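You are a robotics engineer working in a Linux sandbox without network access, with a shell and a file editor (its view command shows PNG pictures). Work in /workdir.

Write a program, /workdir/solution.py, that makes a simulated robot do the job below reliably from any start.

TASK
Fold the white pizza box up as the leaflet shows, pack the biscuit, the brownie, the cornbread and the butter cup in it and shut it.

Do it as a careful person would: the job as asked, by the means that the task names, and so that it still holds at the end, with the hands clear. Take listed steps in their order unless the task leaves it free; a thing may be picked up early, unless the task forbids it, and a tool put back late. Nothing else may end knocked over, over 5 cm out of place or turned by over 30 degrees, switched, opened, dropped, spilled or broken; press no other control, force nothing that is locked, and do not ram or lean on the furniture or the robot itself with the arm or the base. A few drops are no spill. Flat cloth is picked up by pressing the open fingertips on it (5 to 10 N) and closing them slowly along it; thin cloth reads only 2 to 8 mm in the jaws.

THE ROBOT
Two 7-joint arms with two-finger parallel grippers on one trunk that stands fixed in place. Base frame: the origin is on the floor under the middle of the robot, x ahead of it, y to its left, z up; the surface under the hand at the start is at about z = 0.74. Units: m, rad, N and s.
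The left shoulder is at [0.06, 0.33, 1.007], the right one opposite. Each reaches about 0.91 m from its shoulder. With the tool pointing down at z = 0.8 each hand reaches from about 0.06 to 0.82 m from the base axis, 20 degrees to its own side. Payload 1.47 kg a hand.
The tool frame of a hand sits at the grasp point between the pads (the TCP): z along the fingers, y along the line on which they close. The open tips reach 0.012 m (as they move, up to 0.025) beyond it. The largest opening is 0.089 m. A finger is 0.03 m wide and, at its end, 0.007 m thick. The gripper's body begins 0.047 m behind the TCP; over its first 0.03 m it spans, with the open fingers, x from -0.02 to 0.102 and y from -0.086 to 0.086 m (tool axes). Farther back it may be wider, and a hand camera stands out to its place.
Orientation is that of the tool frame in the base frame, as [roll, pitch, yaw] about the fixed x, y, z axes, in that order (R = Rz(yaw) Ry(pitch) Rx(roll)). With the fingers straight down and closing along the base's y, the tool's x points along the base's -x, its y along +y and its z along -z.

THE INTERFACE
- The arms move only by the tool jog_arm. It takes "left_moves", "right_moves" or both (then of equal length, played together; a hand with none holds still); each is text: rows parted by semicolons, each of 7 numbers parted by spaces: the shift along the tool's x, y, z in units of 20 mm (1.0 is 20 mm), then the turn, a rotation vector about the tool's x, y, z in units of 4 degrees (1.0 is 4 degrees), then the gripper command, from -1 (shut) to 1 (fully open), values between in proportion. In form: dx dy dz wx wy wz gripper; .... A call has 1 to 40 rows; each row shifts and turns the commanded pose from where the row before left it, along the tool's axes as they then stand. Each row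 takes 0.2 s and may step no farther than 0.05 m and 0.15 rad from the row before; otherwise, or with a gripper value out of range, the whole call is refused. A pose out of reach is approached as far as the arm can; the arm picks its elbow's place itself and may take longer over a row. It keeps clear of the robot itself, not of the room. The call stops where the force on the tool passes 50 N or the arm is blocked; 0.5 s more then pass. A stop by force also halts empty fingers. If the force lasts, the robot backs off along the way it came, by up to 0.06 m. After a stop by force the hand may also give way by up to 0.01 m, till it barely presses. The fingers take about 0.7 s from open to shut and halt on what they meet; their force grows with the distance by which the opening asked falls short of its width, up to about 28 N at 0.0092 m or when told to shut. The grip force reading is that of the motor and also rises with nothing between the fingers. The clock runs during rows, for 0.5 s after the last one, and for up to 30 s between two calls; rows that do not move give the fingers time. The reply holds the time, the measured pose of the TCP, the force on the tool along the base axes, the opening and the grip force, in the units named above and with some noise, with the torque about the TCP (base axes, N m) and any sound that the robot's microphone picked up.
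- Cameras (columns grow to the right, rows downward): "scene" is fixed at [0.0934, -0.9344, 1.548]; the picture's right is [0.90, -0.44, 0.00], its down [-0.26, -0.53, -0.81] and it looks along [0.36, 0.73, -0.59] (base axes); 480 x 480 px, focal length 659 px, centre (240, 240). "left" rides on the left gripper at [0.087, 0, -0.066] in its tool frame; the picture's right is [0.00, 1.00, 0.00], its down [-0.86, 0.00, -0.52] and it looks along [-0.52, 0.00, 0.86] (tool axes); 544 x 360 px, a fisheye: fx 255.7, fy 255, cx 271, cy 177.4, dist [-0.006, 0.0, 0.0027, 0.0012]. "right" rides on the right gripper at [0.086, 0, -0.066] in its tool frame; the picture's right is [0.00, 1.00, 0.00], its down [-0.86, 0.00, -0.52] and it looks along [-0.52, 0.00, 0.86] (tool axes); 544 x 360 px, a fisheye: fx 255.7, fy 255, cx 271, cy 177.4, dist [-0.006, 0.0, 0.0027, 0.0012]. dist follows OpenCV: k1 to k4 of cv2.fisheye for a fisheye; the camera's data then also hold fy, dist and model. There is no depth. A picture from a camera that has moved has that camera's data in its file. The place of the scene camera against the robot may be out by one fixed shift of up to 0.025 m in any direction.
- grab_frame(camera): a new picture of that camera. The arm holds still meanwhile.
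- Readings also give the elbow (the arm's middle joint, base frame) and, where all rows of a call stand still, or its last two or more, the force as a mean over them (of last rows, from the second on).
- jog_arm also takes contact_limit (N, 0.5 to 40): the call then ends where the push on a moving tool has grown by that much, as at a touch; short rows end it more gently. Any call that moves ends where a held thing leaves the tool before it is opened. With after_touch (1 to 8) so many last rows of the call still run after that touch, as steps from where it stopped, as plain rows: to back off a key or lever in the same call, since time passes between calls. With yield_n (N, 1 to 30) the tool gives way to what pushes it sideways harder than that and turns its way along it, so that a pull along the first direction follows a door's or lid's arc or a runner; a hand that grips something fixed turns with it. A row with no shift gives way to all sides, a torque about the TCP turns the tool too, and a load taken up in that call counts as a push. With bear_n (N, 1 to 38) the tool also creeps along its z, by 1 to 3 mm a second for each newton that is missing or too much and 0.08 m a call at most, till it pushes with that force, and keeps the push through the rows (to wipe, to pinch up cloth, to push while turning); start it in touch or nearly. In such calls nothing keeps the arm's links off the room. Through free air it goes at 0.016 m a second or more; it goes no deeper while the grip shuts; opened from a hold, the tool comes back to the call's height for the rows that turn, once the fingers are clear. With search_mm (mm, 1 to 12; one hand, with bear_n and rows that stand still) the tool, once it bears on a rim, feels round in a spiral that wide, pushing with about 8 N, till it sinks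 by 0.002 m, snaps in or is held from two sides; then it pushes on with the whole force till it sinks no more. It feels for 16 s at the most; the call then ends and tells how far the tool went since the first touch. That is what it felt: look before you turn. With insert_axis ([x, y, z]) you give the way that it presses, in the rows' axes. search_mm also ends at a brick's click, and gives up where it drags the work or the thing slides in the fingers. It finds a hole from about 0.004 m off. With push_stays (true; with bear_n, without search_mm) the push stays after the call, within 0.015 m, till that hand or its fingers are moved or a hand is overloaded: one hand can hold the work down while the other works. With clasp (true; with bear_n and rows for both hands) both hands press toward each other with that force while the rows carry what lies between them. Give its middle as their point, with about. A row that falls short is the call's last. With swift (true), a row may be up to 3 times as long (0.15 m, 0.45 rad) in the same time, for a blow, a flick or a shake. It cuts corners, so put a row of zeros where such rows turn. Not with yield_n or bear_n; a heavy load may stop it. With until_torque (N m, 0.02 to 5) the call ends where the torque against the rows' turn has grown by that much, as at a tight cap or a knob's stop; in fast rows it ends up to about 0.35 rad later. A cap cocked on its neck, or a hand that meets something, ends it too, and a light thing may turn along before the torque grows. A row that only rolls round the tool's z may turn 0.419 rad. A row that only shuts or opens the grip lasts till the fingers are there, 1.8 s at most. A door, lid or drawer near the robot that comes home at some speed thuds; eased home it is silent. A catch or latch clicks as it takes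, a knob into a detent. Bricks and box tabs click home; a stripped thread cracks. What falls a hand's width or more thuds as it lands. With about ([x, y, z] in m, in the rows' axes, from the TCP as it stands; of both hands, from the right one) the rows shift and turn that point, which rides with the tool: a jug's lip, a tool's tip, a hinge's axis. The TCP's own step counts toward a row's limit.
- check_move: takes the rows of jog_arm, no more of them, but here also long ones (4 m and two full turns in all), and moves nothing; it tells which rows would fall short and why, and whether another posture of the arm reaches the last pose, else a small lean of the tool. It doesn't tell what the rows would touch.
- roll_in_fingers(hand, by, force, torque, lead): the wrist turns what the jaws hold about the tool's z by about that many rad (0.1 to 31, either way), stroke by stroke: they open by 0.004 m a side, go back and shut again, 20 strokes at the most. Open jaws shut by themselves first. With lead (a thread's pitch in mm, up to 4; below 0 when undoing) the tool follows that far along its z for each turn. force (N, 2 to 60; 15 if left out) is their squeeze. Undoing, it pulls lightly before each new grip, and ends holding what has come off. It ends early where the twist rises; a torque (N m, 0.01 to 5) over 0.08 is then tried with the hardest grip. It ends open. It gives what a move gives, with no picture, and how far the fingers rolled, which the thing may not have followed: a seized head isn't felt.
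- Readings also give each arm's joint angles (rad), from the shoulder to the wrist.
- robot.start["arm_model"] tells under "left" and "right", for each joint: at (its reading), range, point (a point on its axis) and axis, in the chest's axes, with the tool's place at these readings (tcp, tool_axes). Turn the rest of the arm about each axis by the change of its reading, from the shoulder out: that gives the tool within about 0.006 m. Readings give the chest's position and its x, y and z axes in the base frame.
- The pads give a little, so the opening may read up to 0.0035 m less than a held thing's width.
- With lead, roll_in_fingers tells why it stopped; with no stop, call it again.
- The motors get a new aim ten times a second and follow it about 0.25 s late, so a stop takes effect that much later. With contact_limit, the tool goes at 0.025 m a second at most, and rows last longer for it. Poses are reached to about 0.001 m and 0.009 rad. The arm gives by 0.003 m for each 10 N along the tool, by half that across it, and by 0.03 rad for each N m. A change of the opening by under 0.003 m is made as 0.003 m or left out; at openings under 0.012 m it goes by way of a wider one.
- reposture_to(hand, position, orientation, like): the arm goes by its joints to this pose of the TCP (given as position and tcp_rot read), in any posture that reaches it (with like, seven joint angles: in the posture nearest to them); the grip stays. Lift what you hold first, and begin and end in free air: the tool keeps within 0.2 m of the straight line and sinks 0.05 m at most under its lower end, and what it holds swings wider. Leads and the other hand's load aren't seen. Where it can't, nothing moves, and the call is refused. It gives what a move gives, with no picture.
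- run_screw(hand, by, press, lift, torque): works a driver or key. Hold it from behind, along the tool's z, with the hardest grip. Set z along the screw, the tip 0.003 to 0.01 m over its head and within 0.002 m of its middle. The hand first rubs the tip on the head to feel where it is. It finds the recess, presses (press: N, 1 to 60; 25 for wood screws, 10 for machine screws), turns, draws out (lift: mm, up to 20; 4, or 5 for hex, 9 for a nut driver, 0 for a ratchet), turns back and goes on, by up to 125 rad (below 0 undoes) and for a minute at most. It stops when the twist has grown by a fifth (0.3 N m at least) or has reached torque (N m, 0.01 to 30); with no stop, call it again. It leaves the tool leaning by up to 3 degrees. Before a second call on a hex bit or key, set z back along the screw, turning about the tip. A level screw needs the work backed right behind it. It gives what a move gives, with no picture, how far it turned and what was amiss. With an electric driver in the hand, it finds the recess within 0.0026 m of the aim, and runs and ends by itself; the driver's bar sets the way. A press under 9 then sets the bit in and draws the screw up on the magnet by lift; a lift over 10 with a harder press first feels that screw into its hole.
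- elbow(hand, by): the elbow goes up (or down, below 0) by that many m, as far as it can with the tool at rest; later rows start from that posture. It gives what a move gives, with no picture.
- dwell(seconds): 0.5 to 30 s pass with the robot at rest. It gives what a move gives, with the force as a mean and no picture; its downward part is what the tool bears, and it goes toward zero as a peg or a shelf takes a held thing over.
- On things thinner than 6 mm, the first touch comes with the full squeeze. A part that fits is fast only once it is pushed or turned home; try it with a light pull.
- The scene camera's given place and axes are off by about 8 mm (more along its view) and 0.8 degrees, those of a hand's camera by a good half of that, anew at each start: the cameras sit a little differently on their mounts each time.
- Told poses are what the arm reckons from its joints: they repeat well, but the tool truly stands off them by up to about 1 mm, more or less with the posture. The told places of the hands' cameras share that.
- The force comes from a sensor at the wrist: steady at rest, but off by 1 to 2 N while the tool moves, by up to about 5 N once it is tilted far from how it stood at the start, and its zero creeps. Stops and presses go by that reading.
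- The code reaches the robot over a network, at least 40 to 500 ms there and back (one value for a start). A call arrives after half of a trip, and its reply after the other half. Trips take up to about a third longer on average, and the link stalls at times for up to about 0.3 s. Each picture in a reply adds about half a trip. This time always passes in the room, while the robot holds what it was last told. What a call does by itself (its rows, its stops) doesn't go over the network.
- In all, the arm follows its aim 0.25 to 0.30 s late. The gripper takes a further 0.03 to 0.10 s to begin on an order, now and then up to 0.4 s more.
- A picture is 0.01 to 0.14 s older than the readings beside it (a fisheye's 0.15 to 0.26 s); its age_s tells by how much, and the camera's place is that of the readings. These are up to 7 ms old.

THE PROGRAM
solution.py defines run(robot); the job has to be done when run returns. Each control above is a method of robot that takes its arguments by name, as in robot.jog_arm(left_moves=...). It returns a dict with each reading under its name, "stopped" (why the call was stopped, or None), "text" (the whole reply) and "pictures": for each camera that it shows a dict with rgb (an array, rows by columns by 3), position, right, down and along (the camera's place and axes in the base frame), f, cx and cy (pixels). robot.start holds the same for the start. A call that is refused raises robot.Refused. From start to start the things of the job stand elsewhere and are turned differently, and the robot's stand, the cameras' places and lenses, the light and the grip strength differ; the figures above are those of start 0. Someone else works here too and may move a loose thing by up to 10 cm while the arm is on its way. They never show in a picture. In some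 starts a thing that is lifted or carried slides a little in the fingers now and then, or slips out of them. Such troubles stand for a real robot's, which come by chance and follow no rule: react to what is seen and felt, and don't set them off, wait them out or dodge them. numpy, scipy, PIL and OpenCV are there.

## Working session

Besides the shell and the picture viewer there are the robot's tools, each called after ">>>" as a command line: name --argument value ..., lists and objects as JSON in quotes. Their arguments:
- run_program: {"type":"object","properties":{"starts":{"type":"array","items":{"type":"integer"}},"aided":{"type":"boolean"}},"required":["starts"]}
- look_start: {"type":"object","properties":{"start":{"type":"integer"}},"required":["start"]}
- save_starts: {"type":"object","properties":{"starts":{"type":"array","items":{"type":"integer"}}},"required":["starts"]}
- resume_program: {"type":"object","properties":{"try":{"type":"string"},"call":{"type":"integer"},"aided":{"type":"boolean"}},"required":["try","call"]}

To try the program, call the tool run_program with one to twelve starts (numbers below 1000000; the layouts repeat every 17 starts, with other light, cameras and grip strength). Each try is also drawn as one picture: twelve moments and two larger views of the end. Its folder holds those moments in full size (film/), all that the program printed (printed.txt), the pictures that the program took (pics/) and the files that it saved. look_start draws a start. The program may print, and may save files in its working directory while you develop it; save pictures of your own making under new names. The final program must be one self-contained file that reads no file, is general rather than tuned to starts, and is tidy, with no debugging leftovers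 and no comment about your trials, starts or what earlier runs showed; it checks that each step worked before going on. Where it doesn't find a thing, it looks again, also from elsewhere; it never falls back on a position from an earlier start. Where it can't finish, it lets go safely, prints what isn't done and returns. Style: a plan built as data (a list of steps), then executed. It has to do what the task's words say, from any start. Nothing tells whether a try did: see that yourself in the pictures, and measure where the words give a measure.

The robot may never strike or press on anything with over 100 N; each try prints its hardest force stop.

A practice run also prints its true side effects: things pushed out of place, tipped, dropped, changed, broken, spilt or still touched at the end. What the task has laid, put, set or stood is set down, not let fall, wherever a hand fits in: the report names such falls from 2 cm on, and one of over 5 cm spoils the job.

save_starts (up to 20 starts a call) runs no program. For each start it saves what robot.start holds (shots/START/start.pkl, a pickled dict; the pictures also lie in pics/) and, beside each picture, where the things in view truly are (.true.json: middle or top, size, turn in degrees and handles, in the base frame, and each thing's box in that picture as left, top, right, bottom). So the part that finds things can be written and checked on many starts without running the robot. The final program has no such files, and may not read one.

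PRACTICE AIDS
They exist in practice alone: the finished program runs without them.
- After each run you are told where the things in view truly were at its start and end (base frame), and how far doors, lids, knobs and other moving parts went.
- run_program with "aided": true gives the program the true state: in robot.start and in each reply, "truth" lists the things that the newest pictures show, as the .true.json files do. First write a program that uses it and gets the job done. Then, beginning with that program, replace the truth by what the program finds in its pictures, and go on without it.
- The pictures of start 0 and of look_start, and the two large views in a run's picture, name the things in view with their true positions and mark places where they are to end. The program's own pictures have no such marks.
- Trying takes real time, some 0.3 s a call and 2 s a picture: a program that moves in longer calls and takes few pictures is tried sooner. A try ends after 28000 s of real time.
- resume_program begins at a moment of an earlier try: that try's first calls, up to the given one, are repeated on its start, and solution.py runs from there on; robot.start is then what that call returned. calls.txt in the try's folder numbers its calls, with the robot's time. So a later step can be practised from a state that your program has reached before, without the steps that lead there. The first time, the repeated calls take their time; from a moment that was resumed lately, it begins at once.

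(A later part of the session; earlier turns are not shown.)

```bash
cd /workdir && cat src/f_lid.py; cat dev/devrun.py; cat mk.sh lg.sh
```

```text
# --------------------------------------------------------------------------------- folding the lid

def lid_frame(back, lid):
    """A point on the lid's crease, and axes across the lid, out of its inside and along it."""
    return point(0, -HALF_DEPTH - WALL * cos(back), HALF_CARD + WALL * sin(back)), rot(X, 90 - back - lid)


def wing_pose(side, back, lid, twist=0, along=150, opening=0):
    """The jaws round a wing of the lid, the fingers lying along its crease."""
    crease, axes = lid_frame(back, lid)
    turn = axes @ rot(Z, side * twist)
    tip = crease + axes @ point(side * LID_HALF_WIDTH, 0, along) + turn @ (24 * side * X)
    return Pose(tip, turn @ down(0, 20 if side == NEAR else 0, 180), opening)


def hook_pose(angle, radius, opening):
    """The lower finger under the near wing, while lid and back wall lie in one plane at this angle."""
    turn = rot(X, 50)
    tip = point(-111, -HALF_DEPTH - radius * cos(angle), radius * sin(angle)) + turn @ Y * opening / 2
    return Pose(tip, turn @ down(0, 20, 180), opening)


def flap_pose(back, lid, bend=0, along=12, opening=0):
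    """The jaws round the lid's flap."""
    crease, axes = lid_frame(back, lid)
    turn = axes @ rot(X, -bend)
    tip = crease + axes @ point(-20, 0, LID_LENGTH) + turn @ Z * along
    return Pose(tip, turn @ down(0, 10, 180), opening)


def hold_front(rig, u, lean):
    left = rig.left
    if left.pinching:
        return
    lean = max(lean, (left.bearing(point(u, 93, 0))[0] - 685) / 3.5)
    grip = Pose(point(u, 93, 17), down(0, lean, 180), 36)
    left.travel(grip.moved(60 * Z), 90)
    rig.locate(*rig.arms)
    left.ease_to(grip)
    left.pinch("front wall", 12)


def view_lid(rig):
    """Measure how the back wall and the lid stand."""
    rig.right.release()
    rig.right.travel(Pose(point(30, -200, 290), down(-20), 50), 290)
    rig.locate(rig.right, loose="back")
    return rig.box.folds["back"], rig.box.folds["lid"]


def raise_lid(rig):
    """Tip the tray so that the lid leaves the table, take the near wing and lead the lid upright."""
    left, right = rig.left, rig.right
    right.release()
    right.travel(Pose(point(-40, -250, 130), down(0), 80), 130)
    hold_front(rig, 0, 0)
    level, pivot, tilt = left.pose, 98 * Y, rot(X, -12)
    left.move(Pose(pivot + tilt @ (level.tip - pivot), tilt @ level.turn), swing=2.5)
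    right.travel(hook_pose(9, 232, 80), 150)
    right.move(hook_pose(11, 192, 80), step=10)
    SAY("under", right)
    left.move(level, swing=2.5)
    right.move(*[hook_pose(*row) for row in
                 ((22, 195, 70), (33, 196, 45), (41, 197, 24), (42, 197, 14), (40, 197, 14))], step=12)
    rig.box.folds.update(back=35, lid=0)
    right.pinch("near wing")
    SAY("pinched", right)
    right.move(*[wing_pose(NEAR, back, 8) for back in (40, 50, 60, 70, 82, 92)], step=15, swing=4)
    rig.wait(6)
    SAY("led", right)
    right.move(*[wing_pose(NEAR, back, 2) for back in (85, 75, 66, 58)])


def fold_wing(rig, side):
    right = rig.right
    if side == NEAR and right.pinching:
        back, lid = 58, 0
    else:
        back, lid = view_lid(rig)
        hold_front(rig, 0, 0)
        right.travel(wing_pose(side, back, lid, 0, 205, 50), 290)
        right.ease_to(wing_pose(side, back, lid, 0, 150, 50))
        right.pinch("wing")
    right.move(*[wing_pose(side, back, lid, twist) for twist in np.linspace(0, 100, 9)])
    rig.box.folds["wing", side] = 57
    rig.wait(5)
    SAY(f"twisted {right.width:.1f}", right)
    right.move(wing_pose(side, back, lid, 80), wing_pose(side, back, lid, 59))
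    right.release()


def fold_flap(rig):
    right = rig.right
    back, lid = view_lid(rig)
    hold_front(rig, 0, 0)
    right.travel(flap_pose(back, lid, 0, 60, 50), 290)
    right.ease_to(flap_pose(back, lid, 0, 12, 50))
    right.pinch("flap")
    right.move(*[flap_pose(back, lid, bend) for bend in np.linspace(0, 100, 9)], swing=5)
    rig.box.folds["flap"] = 57
    rig.wait(5)
    SAY(f"bent {right.width:.1f}", right)
    right.move(flap_pose(back, lid, 80), flap_pose(back, lid, 58))
    view_lid(rig)


# ----------------------------------------------------------------------------------------- packing

SLOTS = [point(u, v, 2.8) for v in (-41, 36) for u in (39, -39)]


def food_pose(spot, azimuth, lean, opening=None):
    """The fingers either side of a food that stands on this spot."""
    turn, low = down(azimuth, lean, azimuth + 180), lean / 3
    return Pose(spot + (4 + (15 - low) * sin(lean)) * Z + low * turn[:, 0], turn, opening)


def plan_carry(rig, food, spots, spot_costs):
    """The easiest way to bring the food to one of the spots: cost, arm, pick pose, put pose."""
    place, obstacles = rig.box.place, rig.obstacles(without=food, box=True)
    x, y, yaw = rig.foods[food.name]
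    source = local(point(x, y, TABLE + 2.8 * is_inside(rig, food, 90)), place)

    def cost(arm, pose, room):
        roll = wrap(heading(pose.turn[:, 0]) - arm.bearing(pose.tip)[1])
        strain = max(arm.strain(pose, place), arm.strain(pose.moved(68 * Z), place))
        points = hand_at(pose._replace(opening=food.opening + room))
        return (10 * strain + abs(roll) / 30 + 10 * max(abs(roll) - 135, 0)
                + crowding(obstacles, points, place, 14) ** 2)

    fits = [(spot, azimuth, extra + 2 * crowding(obstacles, spot + food.top @ rot(Z, -azimuth), place, 13) ** 2)
            for spot, extra in zip(spots, spot_costs) for azimuth in range(-135, 180, 15)]
    fits = sorted(fits, key=lambda fit: fit[2])[:70]
    plans = []
    for arm in rig.arms:
        for lean in 0, 10, 20, 30, 38, 45:
            picks = [food_pose(source, yaw - place[2] + turn, lean) for turn in range(0, 360, food.period)]
            pick_cost, pick = min(((cost(arm, pose, 22), pose) for pose in picks), key=first)
            puts = [(food_pose(spot, azimuth, lean), extra) for spot, azimuth, extra in fits]
            put_cost, put = min(((cost(arm, pose, 9) + extra, pose) for pose, extra in puts), key=first)
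            plans.append((pick_cost + put_cost + lean / 2, arm, pick, put))
    return min(plans, key=first)


def first(items):
    return items[0]


def is_inside(rig, food, half_width):
    points = local(placed(food.top, rig.foods[food.name]), rig.box.place)
    return abs(points[:, :2] - (0, -2)).max() < half_width


def choose_carry(rig, food):
    """Straight into the tray if one hand can do that, else to a spot where the right one can go on."""
    plan = plan_carry(rig, food, SLOTS, (0, 0, 8, 8))
    if plan[0] < 110:
        return plan
    spots = local(rig.free_spots, rig.box.place)
    spots = spots[abs(spots).max(1) > 130]
    relay = plan_carry(rig, food, spots, [max(rig.right.bearing(spot)[0] - 660, 0) for spot in spots])
    return relay if rig.right.bearing(relay[2].tip)[0] > 690 else plan


def park(arm):
    arm.release()
    spot = local(point(430, 400 * arm.side, TABLE + 270), arm.rig.box.place)
    if np.linalg.norm(arm.pose.tip - spot) > 30:
        arm.travel(Pose(spot, arm.rig.axes.T @ down(0), 0), 200)


def spot_food(rig, arm, food):
    """Look where the food is now, and tell whether that is where it was thought to be."""
    before = rig.foods[food.name]
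    rig.foods[food.name] = place = find_food(arm.look(), food, before, 160)
    FOODLOG(rig, food)
    if place is None:
        park(rig.right)
        search_table(rig, [food])
        return False
    turned = abs(wrap(place[2] - before[2], food.period))
    return np.linalg.norm(place[:2] - before[:2]) < 4 and turned < 8


def grip_gently(arm, food, pose):
    """Close in small steps till the pads just bear; the jaws need a run-up of 3 mm for each."""
    for opening in food.opening - 0.45 * np.arange(7):
        arm.move(*[pose._replace(opening=opening + 5)] * 3)
        arm.move(*[pose._replace(opening=opening)] * 4)
        if arm.reading("grasp_force") >= food.grip:
            arm.load = food, pose
            SAY(f"grip {opening:.1f} {arm.width:.1f} {arm.reading('grasp_force')}", arm)
            return
    arm.move(pose._replace(opening=food.opening + 15))
    raise Failed(f"the {food.name} is not between the fingers")


def pack(rig, food):
    rig.left.release()
    for _ in range(8):
        cost, arm, pick, put = choose_carry(rig, food)
        SAY(f"carry {arm.name} cost {cost:.0f} {pick.tip} {put.tip} lean {np.degrees(np.arccos(-pick.turn[2, 2])):.0f}")
        park(rig.right if arm is rig.left else rig.left)
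        opened = pick._replace(opening=food.opening + 22)
        arm.travel(opened.moved(55 * Z), 90 if arm is rig.left else 130)
        if not spot_food(rig, arm, food):
            continue
        if is_inside(rig, food, 80) and min(np.linalg.norm((pick.tip - SLOTS)[:, :2], axis=1)) < 12:
            return
        arm.move(opened.moved(28 * Z), step=10)
        if not spot_food(rig, arm, food):
            continue
        if arm.touches(opened, 3, 2.5):
            raise Failed(f"the fingers did not pass the {food.name}")
        grip_gently(arm, food, pick)
        arm.set_down(put)
        arm.move(arm.pose._replace(tip=put.tip + 70 * Z))
        x, y, _ = placed(put.tip, rig.box.place)[0]
        rig.foods[food.name] = point(x, y, heading(rig.axes @ put.turn[:, 0]))
        spot_food(rig, arm, food)
        if is_inside(rig, food, 80):
            return
    raise Failed(f"the {food.name} is not in the tray")


# ---------------------------------------------------------------------------------------- shutting

def closing_frame(slope):
    return lid_frame(min(slope, 89), max(slope - 89, 0))


def corner_pose(slope, along, lean, u=115, swivel=0, gap=0):
    """The open right hand behind the lid: one finger on its outside, the other at the far wing."""
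    crease, axes = closing_frame(slope)
    turn = axes @ rot(Z, swivel) @ rot(X, slope - 90 + lean) @ down(90)
    touch = crease + axes @ point(u - 85 * cos(swivel), -HALF_CARD - gap, along)
    return Pose(touch + turn @ point(-15, 42.5, 0), turn, 85)


def near_wing_pose(slope, u, depth):
    """The shut left fingers against the near wing, so far out from the lid's inside."""
    crease, axes = closing_frame(slope)
    turn = rot(X, -30) @ down(0, 20, 180)
    return Pose(crease + axes @ point(-u, depth, 135) - 15 * turn[:, 0], turn, 0)


def tuck_pose(slope, along, gap=0):
    """The open left hand with one finger on the lid and the other in front of its flap."""
    crease, axes = lid_frame(90, slope - 90)
    turn = axes @ rot(X, 62) @ down(0, 15, 180)
    touch = crease + axes @ point(0, -HALF_CARD - gap, along - 50 * cos(28))
    return Pose(touch + turn @ point(15, -25, 0), turn, 50)


def lower_lid(rig):
    """Push the lid over, squeeze its wings from both sides and lead them in between the walls."""
    left, right = rig.left, rig.right
    clear_left(rig)
    slope = sum(view_lid(rig))
    hold_front(rig, -55, 20)
    rig.locate(*rig.arms)
    right.travel(corner_pose(slope, 215, 45, gap=28), 290)
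    right.move(corner_pose(slope, 160, 45, gap=28))
    way = ((50, 160, 45), (65, 155, 45), (80, 145, 40), (95, 135, 35), (108, 135, 25),
           (120, 135, 20, 112, 14), (128, 135, 15, 110, 28))
    right.move(*[corner_pose(*row) for row in way if row[0] > slope], step=15, swing=5)
    rig.wait(3)
    SAY("over", right)
    left.release()
    left.move(Pose(point(-125, 103, 88), opening=0), near_wing_pose(128, 125, 26), near_wing_pose(128, 108, 19))
    for k in 0.25, 0.5, 0.75, 1:
        rig.move_both([near_wing_pose(128, 108 - 28 * k, 19 + 4 * k)], [corner_pose(128, 135, 15, 110 - 34 * k, 28)], 3)
    SAY("in", left, right)
    for slope in 133, 138, 143, 150:
        rig.move_both([near_wing_pose(slope, 80, 23)], [corner_pose(slope, 135, 12, 76, 28)], 4)
        SAY(f"slope {slope}", right)
        if right.force[2] > 9:
            raise Failed("a wing stands on a side wall")
    rig.move_both([near_wing_pose(160, 100, 26)], [corner_pose(160, 135, 12, 100, 15)], 6)
    rig.wait(3)
    right.move(corner_pose(160, 135, 12, 100, 15, 15), step=4)
    rig.box.folds.update({"back": 88, "lid": 70, ("wing", NEAR): 88, ("wing", FAR): 88})


def shut_lid(rig):
    """Back the box with the right hand; the left tucks the flap in and presses the lid home."""
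    left, right = rig.left, rig.right
    turn = down(90, 25, -90)
    backing = Pose(point(0, -98, 32) - 15 * turn[:, 0], turn, 70)
    right.move(right.pose.moved(point(15, -20, 45)), backing.moved(point(0, -27, 88)))
    left.move(left.pose.moved(point(-15, 0, 70)))
    rig.locate(*rig.arms)
    right.move(backing.moved(-27 * Y), backing)
    left.move(tuck_pose(158, 220, 45), tuck_pose(158, 220, 3))
    left.move(*[tuck_pose(160, along) for along in (205, 195, 185, 172)], step=4)
    SAY("tucked", left, right)
    left.move(*[tuck_pose(slope, 172) for slope in (164, 167, 169, 171)], step=4)
    SAY("down", left, right)
    left.move(tuck_pose(171, 190, 3), tuck_pose(171, 190, 25), Pose(point(0, 65, 95), down(0, 15, 180), 0))
    left.move(Pose(point(0, 65, 53)), step=4)
    rig.wait(5)
    SAY("pressed", left, right)
    left.move(Pose(point(0, 65, 70)), Pose(point(-60, 160, 160)))
    right.move(backing.moved(-27 * Y), backing.moved(point(0, -50, 170)))
    rig.box.folds.update(back=88, lid=92, flap=88)
    rig.locate(*rig.arms)


def clear_hands(rig):
    for arm in rig.arms:
        park(arm)


# ---------------------------------------------------------------------------------------- the plan

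TRAY_WORK = [
    ("right", [side_lift(FAR).start]),
    ("right", [side_lift(FAR).start.moved(90 * Z)]),
    ("right", [Pose(point(-130, -131, 10), down(-60), 0)]),
    ("left", [LEFT_PRESS[FAR]]),
    ("left", [front_lift(u).start for u in FRONT_SPOTS]),
    ("left", [roll_pose(53, 16, 0, 44, ease=8)]),
]
LID_WORK = [
    ("right", [hook_pose(9, 232, 80)]),
    ("right", [wing_pose(NEAR, 58, 0)]),
    ("right", [wing_pose(FAR, 35, 0, 0, 205, 50)]),
    ("left", [Pose(point(0, 93, 77), down(0, 8, 180), 36)]),
]


class Step(NamedTuple):
    title: str
    action: Callable
    arguments: tuple = ()


PLAN = [
    Step("find the blank, the leaflet and the foods", survey),
    Step("fold the near side up", fold_side, (NEAR,)),
    Step("bring the blank within reach", shift_box, (TRAY_WORK,)),
    Step("fold the far side up", fold_side, (FAR,)),
    Step("turn the far back ear in", fold_ear, (FAR, BACK, 162)),
    Step("turn the near back ear in", fold_ear, (NEAR, BACK, 162)),
    Step("turn the far front ear in", fold_ear, (FAR, FRONT, 115)),
    Step("turn the near front ear in", fold_ear, (NEAR, FRONT, 115)),
    Step("raise the front wall", raise_front),
    Step("roll the front wall over the ears", roll_front),
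    Step("seat its tabs", seat_tabs),
    Step("bring the lid within reach", shift_box, (LID_WORK,)),
    Step("raise the back wall and the lid", raise_lid),
    Step("fold the near wing in", fold_wing, (NEAR,)),
    Step("fold the far wing in", fold_wing, (FAR,)),
    Step("fold the flap in", fold_flap),
    *[Step(f"pack the {food.name}", pack, (food,)) for food in FOODS],
    Step("lower the lid with its wings inside", lower_lid),
    Step("tuck the flap in and press the lid shut", shut_lid),
    Step("take the hands away", clear_hands),
]


import pickle, traceback
np.set_printoptions(precision=1, suppress=True, linewidth=200)
DBG=[]; _L=open('log.txt','w'); _T={}; _seen={}; _rec=[]; _rig=[]
def P(*a): print(*a,file=_L,flush=True)
NM={('side',-1):('right side','ns'),('side',1):('left side','fs'),('ear',-1,1):('right front ear','nfe'),('ear',1,1):('left front ear','ffe'),('ear',-1,-1):('right back ear','nbe'),('ear',1,-1):('left back ear','fbe'),'front':('front wall','fw'),'ledge':('wall top','wt'),'inner':('inner wall','iw'),'back':('back wall','bw'),'lid':('lid','lid'),('wing',-1):('right lid wing','nw'),('wing',1):('left lid wing','fwg'),'flap':('lid flap','fl')}
class Spy:
    def __init__(s,r): s.r=r; s.start=dict(r.start); s.Refused=r.Refused; s.n=0; s.note(r.start)
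    def note(s,o):
        if o.get('truth'):
            if o.get('time',0)-_T.get('t',-9)>1.5: _T.clear()
            _T.update({t['name'].replace('white pizza box ',''):t for t in o['truth']}); _T['t']=o.get('time',0)
    def __getattr__(s,k):
        def f(**kw):
            o=getattr(s.r,k)(**kw); s.n+=1; s.note(o)
            if k!='grab_frame':
                ex=[l[:170] for l in o['text'].split('\n') if l and not l.startswith(('left_','right_','chest','time','left joints','right joints','stops so far')) and 'by as much as was asked' not in l]
                ex=[re.sub(r'stopped in row (\d+) .*left the tool.*',r'LT\1',l) for l in ex]
                if ex and k!='dwell': P('   !!',*ex)
            return o
        return f
def truth_place():
    t=_T.get('white pizza box')
    if t: return np.array([t['centre'][0]*1000,t['centre'][1]*1000,wrap(t['yaw']-180)])
def err(rig):
    t=truth_place()
    return '' if t is None else 'e%s'%np.r_[local(point(*t[:2],TABLE),rig.box.place)[:2],t[2]-rig.box.place[2]]
def SAY(tag,*arms):
    rig=_rig[0]; ch={v:_T[k]['now'] for k,v in NM.values() if k in _T and abs(_T[k]['now']-_seen.get(v,0))>1.5}; _seen.update(ch)
    P(re.sub(r'\[ +','[',re.sub(' +',' ',' '.join([tag,*['%s%s F%s'%(a.name[0].upper(),a.tip,a.force) for a in arms],err(rig),*['%s=%.0f'%x for x in ch.items()]]))))
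def LOG(rig,views,place,folds,score,count):
    _rec.append(dict(pics=[v.picture for v in views],mounts=[v.mount.copy() for v in views],place=place,folds=folds,truth=dict(_T),got=rig.box.place,step=_rig[1]))
    off=['%s~%.0f'%(NM[k][1],a) for k,a in rig.box.folds.items() if NM[k][0] in _T and abs(a-_T[NM[k][0]]['now'])>5]
    SAY(' loc %.2f %d '%(score,count)+' '.join(off))
def FOODLOG(rig,food):
    t=_T.get(food.name); p=rig.foods[food.name]
    P('  food',None if p is None else p if t is None else np.r_[p[:2]-np.array(t['centre'][:2])*1000,wrap(p[2]-t['yaw'],food.period)],'%.1f'%DBG[0][0] if DBG else '',t and (local(np.array(t['centre'])*1000,rig.box.place),t['tilt']))
def state(rig):
    return dict(place=rig.box.place,folds=dict(rig.box.folds),rig={k:getattr(rig,k) for k in('first_place','fixtures','free_spots')},foods=dict(rig.foods),
        arms=[dict(mount=a.mount.copy(),opening=a.opening,pinching=a.pinching,pressing=a.pressing and tuple(a.pressing)) for a in rig.arms],model=rig.readings['arm_model'])
def run(robot):
    spy=Spy(robot); st=None; i0=0; states={}
    if 'left_position' not in spy.start: spy.start.update(robot.dwell(seconds=.5))
    if spy.start['time']>1:
        import base64,zlib
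        S=pickle.loads(zlib.decompress(base64.b64decode(RESUME))); i0,st=min(S,key=lambda x:abs(x[1]['time']-spy.start['time'])); spy.start['arm_model']=st['model']; spy.n=st['call']
    rig=Rig(spy); _rig[:]=[rig,0]
    if st:
        rig.box.place,rig.box.folds,rig.foods=st['place'],st['folds'],st['foods']; vars(rig).update(st['rig'])
        for a,d in zip(rig.arms,st['arms']):
            vars(a).update(d)
            if a.pressing: a.pressing=min([*LEFT_PRESS.values(),RIGHT_PRESS],key=lambda p:np.abs(p.tip-d['pressing'][0]).sum())
    try:
        for i,step in list(enumerate(PLAN))[i0:LAST]:
            _rig[1]=i; states[i]=dict(state(rig),time=rig.readings['time'],call=spy.n)
            P('#%d %s call %d t=%.0f'%(i,step.title,spy.n,rig.readings['time']))
            if 'attempt' in globals():
                if not attempt(rig,step): raise Failed('gave up')
            else: step.action(rig,*step.arguments)
        SAY('END')
    except Exception as e:
        P('EXC',repr(e)[:300],[(f.name,f.lineno) for f in traceback.extract_tb(e.__traceback__)][1:]); SAY('at',*rig.arms); P([np.degrees(a.reading('joint angles')).round() for a in rig.arms])
    if type(robot).__name__!='Fake':
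        for c in('scene','left','right'): spy.grab_frame(camera=c)
        SAY('last'); pickle.dump(_rec,open('rec.pkl','wb')); pickle.dump(states,open('states.pkl','wb'))
# usage: sh mk.sh [LAST] [run:step ...]
cd /workdir; cat src/*.py dev/devrun.py > tmp/all.py; cat src/a_head.py src/b_box.py src/c_see.py src/c2_things.py src/d_arm.py src/e_tray.py src/f_lid.py $(ls src/g_*.py 2>/dev/null) dev/devrun.py > solution.py; echo "LAST=${1:-99}" >> solution.py; [ $# -gt 0 ] && shift
python3 - "$@" <<'P'
import sys,pickle,zlib,base64
S=[]
for a in sys.argv[1:]:
    r,i=a.split(':'); st=pickle.load(open(f'runs/{r}/states.pkl','rb'))[int(i)]; S.append((int(i),st)); print(r,'call',st['call'])
if S: open('solution.py','a').write('RESUME=%r\n'%base64.b64encode(zlib.compress(pickle.dumps(S))))
P
cd /workdir; for d in $(ls -d runs/*|tail -${1:-1}); do echo == $d $(grep -c . $d/calls.txt); cat $d/log.txt; done
```

```bash
cd /workdir && cat dev/fake.py dev/fake2.py dev/show.py; ls runs | tail -5; ls runs/047*; cat tmp/c2.py
```

```text
"""kinematic stand-in: reports reach problems and arm-arm clearance"""
import sys,os,pickle,numpy as np,traceback
from scipy.spatial.transform import Rotation as Rot
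os.chdir('/workdir/tmp')
G={}; exec(open('../dev/lib1.py').read(),G); CH=G['CH']; tiplen=G['tiplen']
LAY=pickle.load(open('../dev/layouts.pkl','rb'))
def boxes(w):
    t=tiplen(w); z=lambda h:24.5-h
    return np.array([[-15,15,-12-w/2,12+w/2,t-45,t],[-15,15,-49-.42*w,49+.42*w,t-80,t-52],[-33,33,-52,52,z(175),z(71)],[70,102,-20,20,z(110),z(73)],[33,85,-8,8,z(150),z(110)],[-62,-30,-20,20,z(150),z(105)]])
def pts(B):
    g=np.array([[i,j,k] for i in (0,.25,.5,.75,1) for j in (0,.25,.5,.75,1) for k in (0,.33,.66,1)])
    return np.vstack([b[::2]+g*(b[1::2]-b[::2]) for b in B])
def shape(h,q,w):
    p,R,P,A=CH[h].fk(q); f=p-R[:,2]*175; k=p-R[:,2]*247
    seg=lambda a,b,n:a+np.linspace(0,1,n)[:,None]*(b-a)
    return p,R,boxes(w),np.vstack([seg(f,k,4),seg(k,P[5],4),seg(P[5],P[3],14),seg(P[3],P[1],8)])
def sdf(s,X):
    p,R,B,C=s; x=(X-p)@R
    d=np.linalg.norm(np.maximum(np.maximum(B[:,None,::2]-x,x-B[:,None,1::2]),0),axis=2).min(0)
    return np.minimum(d,np.linalg.norm(X[:,None]-C,axis=2).min(1)-48)
NM=['fing','link','body','cam','mount','bbox']
def part(s,x):
    p,R,B,C=s; y=(x-p)@R; d=np.r_[np.linalg.norm(np.maximum(np.maximum(B[:,::2]-y,y-B[:,1::2]),0),axis=1),np.linalg.norm(x-C,axis=1)-48]; i=d.argmin()
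    return NM[i] if i<6 else 'arm%d'%(i-6)
def clear(a,b):
    best=(999,None)
    for x,y in((a,b),(b,a)):
        X=np.vstack([x[0]+pts(x[2])@x[1].T,x[3]]); d=sdf(y,X); d[-len(x[3]):]-=48; i=d.argmin()
        if d[i]<best[0]: best=(d[i],X[i])
    return best[0],'L.%s/R.%s'%(part(a,best[1]),part(b,best[1]))
WHO={}
class Fake:
    class Refused(Exception): pass
    def __init__(s,n):
        s.start=pickle.load(open(f'../shots/{n}/start.pkl','rb')); T=dict(LAY[n])
        for k in G['SH']: T['white pizza box '+k]={'name':'white pizza box '+k,'now':0,'centre':None}
        del T['white pizza box lid']; s.n=n; s.truth=list(T.values()); s.start['truth']=s.truth; s.t=0
        s.q={h:np.array(s.start[h+'_joint angles']) for h in CH}; s.w={h:88.8 for h in CH}; s.rep={}
        s.pose={h:(np.array(s.start[h+'_position'])*1000,Rot.from_euler('xyz',s.start[h+'_tcp_rot']).as_matrix()) for h in CH}
    def out(s,stop=None):
        o={'time':s.t,'stopped':stop,'text':'','truth':s.truth,'pictures':s.start['pictures']}
        for h,(p,R) in s.pose.items(): o.update({h+'_position':p/1000,h+'_tcp_rot':Rot.from_matrix(R).as_euler('xyz'),h+'_joint angles':s.q[h],h+'_gripper_width':s.w[h]/1000,h+'_wrist_force':[5,5,0],h+'_moment':[0,0,0],h+'_grasp_force':0})
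        return o
    def put(s,h,p,R,like=None):
        q=np.array(s.q[h] if like is None else like); q[2]=0; s.pose[h]=(p,R); s.q[h],e=CH[h].ik(p,R,q); return e
    def look(s,hs,e):
        tag='>'.join('%s:%d'%(f.name,f.lineno) for f in traceback.extract_stack() if f.filename=='sol' and f.name not in('send','go','fly','still'))
        r=s.rep.setdefault(tag,[999,0,0,0]); c=clear(*[shape(h,s.q[h],s.w[h]) for h in CH])
        if c[0]<r[0]: r[0]=c[0]; WHO[tag,s.n]=c[1]
        r[1]=max(r[1],e*300)
        for h in hs*int("posture" not in tag):
            P=CH[h].fk(s.q[h])[2]; r[2]=max(r[2],np.linalg.norm(P[5]-P[1])); r[3]=max(r[3],abs(np.degrees(s.q[h][6])))
            if (s.q[h]<CH[h].rng[:,0]).any() or (s.q[h]>CH[h].rng[:,1]).any(): r[1]=99
    def jog_arm(s,left_moves=None,right_moves=None,contact_limit=None,**kw):
        M={h:[np.array(r.split(),float) for r in m.split(';')] for h,m in(('left',left_moves),('right',right_moves)) if m}; s.t+=1
        for i in range(len(list(M.values())[0])):
            e=0; s.t+=.2
            for h in M:
                r=M[h][i]; p,R=s.pose[h]; s.w[h]=(r[6]+1)*44.4; p=p+R@r[:3]*20; R=R@Rot.from_rotvec(np.radians(r[3:6]*4)).as_matrix(); e=max(e,s.put(h,p,R))
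                if contact_limit:
                    s.t+=max(0,np.linalg.norm(r[:3])*20/25-.2)
                    if p[2]+R[2,2]*tiplen(s.w[h])-15*abs(R[2,0])-(6.3+s.w[h]/2)*abs(R[2,1])<740: return s.out('touch')
            s.look(list(M),e)
        return s.out()
    def reposture_to(s,hand,position,orientation,like=None):
        s.t+=5; s.look([hand],s.put(hand,np.array(position)*1000,Rot.from_euler('xyz',orientation).as_matrix(),like)); return s.out()
    def dwell(s,seconds): s.t+=seconds; return s.out()
    def grab_frame(s,camera): return s.out()
if __name__=='__main__':
    src=open('../solution.py').read().replace("raise RuntimeError('slipped')",'pass'); tot={}
    for n in eval(sys.argv[1]):
        S={}; exec(compile(src,'sol','exec'),S); f=Fake(n)
        try: S['run'](f)
        except Exception: print(n,traceback.format_exc()[-400:])
        for k,r in f.rep.items(): tot.setdefault(k,[]).append((n,*r))
    print('time %.0f'%f.t)
    for k,v in tot.items():
        v=np.array(v); i=[v[:,1].argmin(),v[:,2].argmax(),v[:,3].argmax(),v[:,4].argmax()]; bad=[v[i[0],1]<15,v[i[1],2]>1,v[i[2],3]>632,v[i[3],4]>130]
        if any(bad): print(k,WHO[k,int(v[i[0],0])] if bad[0] else '',*['%s %.0f(#%d)'%(t,v[j,c+1],v[j,0]) for c,(t,j,x) in enumerate(zip(('clear','ikerr','wrist','q7'),i,bad)) if x])
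"""kinematic stand-in for the whole program"""
import sys; sys.argv,args=sys.argv[:1],sys.argv[1:]
src=open('/workdir/dev/fake.py').read().split("if __name__")[0].replace("('send','go','fly','still')","('call','play','move','travel','touches','ease_to','stay','f','run','attempt','unwind')").replace('"posture" not in tag','1')
exec(src)
from scipy.spatial import cKDTree
code=open('/workdir/solution.py').read()
import re
code=re.sub(r'raise Failed\((?!f"\{control|\'gave)','Failed(',code).replace('if arm.reading("grasp_force") >= food.grip','if 1').replace('missing / 2.2','0')
tot={}
for n in eval(args[0]):
    S={}; exec(compile(code,'sol','exec'),S); f=Fake(n); b=LAY[n]['white pizza box']; tr=np.array([b['centre'][0]*1000,b['centre'][1]*1000,S['wrap'](b['yaw']-180)])
    def sw(s,*a): s.place=tr; return 1
    S['Box'].search_widely=sw; S['Box'].fit=lambda *a,**k:999; S['Rig'].locate=lambda *a,**k:None; S['Arm'].lost_load=lambda s:False
    V=[S['View'](f.start['pictures'][h],np.zeros(7)) for h in('left','right')]; fl=S['find_leaflet']; fc=S['find_clutter']
    S['find_leaflet']=lambda v,p:fl(V,p); S['find_clutter']=lambda v,p:fc(V[1],p)
    S['find_food']=lambda v,fd,around,r:around if r<200 else np.array([*np.array(LAY[n][fd.name]['centre'][:2])*1000,LAY[n][fd.name]['yaw']])
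    S['run'](f); log=open('log.txt').read().split('\n')
    print(n,*[re.sub(r' e\[.*','',l)[6:] for l in log if l.startswith('shift ')],'|',*['%s%s/%s'%(l.split()[1][0],l.split()[3],l.split('lean ')[1].split()[0]) for l in log if l.startswith('carry')],*[l for l in log if l.startswith('EXC')],flush=True)
    for k,r in f.rep.items(): tot.setdefault(k,[]).append((n,*r))
print('time %.0f'%f.t)
for k,v in tot.items():
    v=np.array(v); i=[v[:,1].argmin(),v[:,2].argmax(),v[:,3].argmax(),v[:,4].argmax()]; bad=[v[i[0],1]<8,v[i[1],2]>1,v[i[2],3]>634,v[i[3],4]>140]
    if any(bad): print(k,WHO[k,int(v[i[0],0])] if bad[0] else '',*['%s %.0f(#%d)'%(t,v[j,c+1],v[j,0]) for c,(t,j,x) in enumerate(zip(('clear','ikerr','wrist','q7'),i,bad)) if x])
import sys,glob,cv2,numpy as np,os
run=sorted(glob.glob('/workdir/runs/*'))[-1] if len(sys.argv)<2 or sys.argv[1]=='-' else sorted(glob.glob('/workdir/runs/%s'%(sys.argv[1] if '_' in sys.argv[1] else sys.argv[1]+'_*')))[0]
fs=[f for f in sorted(glob.glob(run+'/pics/*.png')) if not os.path.basename(f).startswith('000')]
if len(sys.argv)>2: fs=eval('fs[%s]'%sys.argv[2]) if ':' in sys.argv[2] else [fs[int(i)] for i in sys.argv[2].split(',')]
cols=int(sys.argv[3]) if len(sys.argv)>3 else 3
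sc=float(sys.argv[4]) if len(sys.argv)>4 else 1
ims=[]
for f in fs:
    i=cv2.imread(f)
    if 'scene' in f: i=cv2.resize(i[120:420,30:483],(544,360),interpolation=cv2.INTER_CUBIC)
    else: i=cv2.rotate(i,cv2.ROTATE_180)
    i=cv2.resize(i,None,fx=sc,fy=sc,interpolation=cv2.INTER_CUBIC)
    cv2.putText(i,os.path.basename(f)[:-4],(4,14),0,0.5,(0,0,255),1); ims.append(i)
while len(ims)%cols: ims.append(ims[0]*0)
cv2.imwrite('/workdir/tmp/a.png',np.vstack([np.hstack(ims[k:k+cols]) for k in range(0,len(ims),cols)])); print(run,len(fs))
046_start5
046_start6
047_start20
047_start23
047_start3
runs/047_start20:
calls.txt
film
film.png
log.txt
pics
pics.pkl
printed.txt
solution.py

runs/047_start23:
calls.txt
film
film.png
log.txt
pics
pics.pkl
printed.txt
solution.py

runs/047_start3:
calls.txt
film
film.png
log.txt
pics
pics.pkl
printed.txt
solution.py
import pickle,time,json,glob
DBG=[]
exec(''.join(open('/workdir/src/'+f).read() for f in('a_head.py','b_box.py','c_see.py','c2_things.py')))
np.set_printoptions(precision=1,suppress=True,linewidth=200)
L=pickle.load(open('/workdir/dev/layouts.pkl','rb')); rows=[]
for n in range(17):
    s=pickle.load(open(f'/workdir/shots/{n}/start.pkl','rb')); V=[View(s['pictures'][h],np.zeros(7)) for h in ('left','right')]
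    b=L[n]['white pizza box']; tr=np.array([b['centre'][0]*1000,b['centre'][1]*1000,wrap(b['yaw']-180)])
    t0=time.time(); B=Box(); sc=B.search_widely(V,(550,-130,0),(220,300,60)); t1=time.time(); k=B.fit(V,mounts=[v.mount for v in V]); t2=time.time()
    lf=find_leaflet(V,B.place); out=[B.place-tr,'%.2f'%sc,k,'t %.1f %.1f'%(t1-t0,t2-t1),None if lf is None else (lf-[*tr[:2],0]).round(),'%.2f'%DBG[0]]
    for f in FOODS:
        p=find_food(V,f,B.place,700); t=L[n][f.name]; c=np.array(t['centre'][:2])*1000
        wrong=[m for m,q in DBG if np.linalg.norm(q[:2]-c)>20]
        out+=['|',None if p is None else '%.0f,%.0f'%(np.linalg.norm(p[:2]-c),wrap(p[2]-t['yaw'],f.period)*(f.period>15)),'%.1f'%DBG[0][0] if DBG else '-','%.1f'%wrong[0] if wrong else '-']
    print(n,*out,'%.1f'%(time.time()-t2))
```

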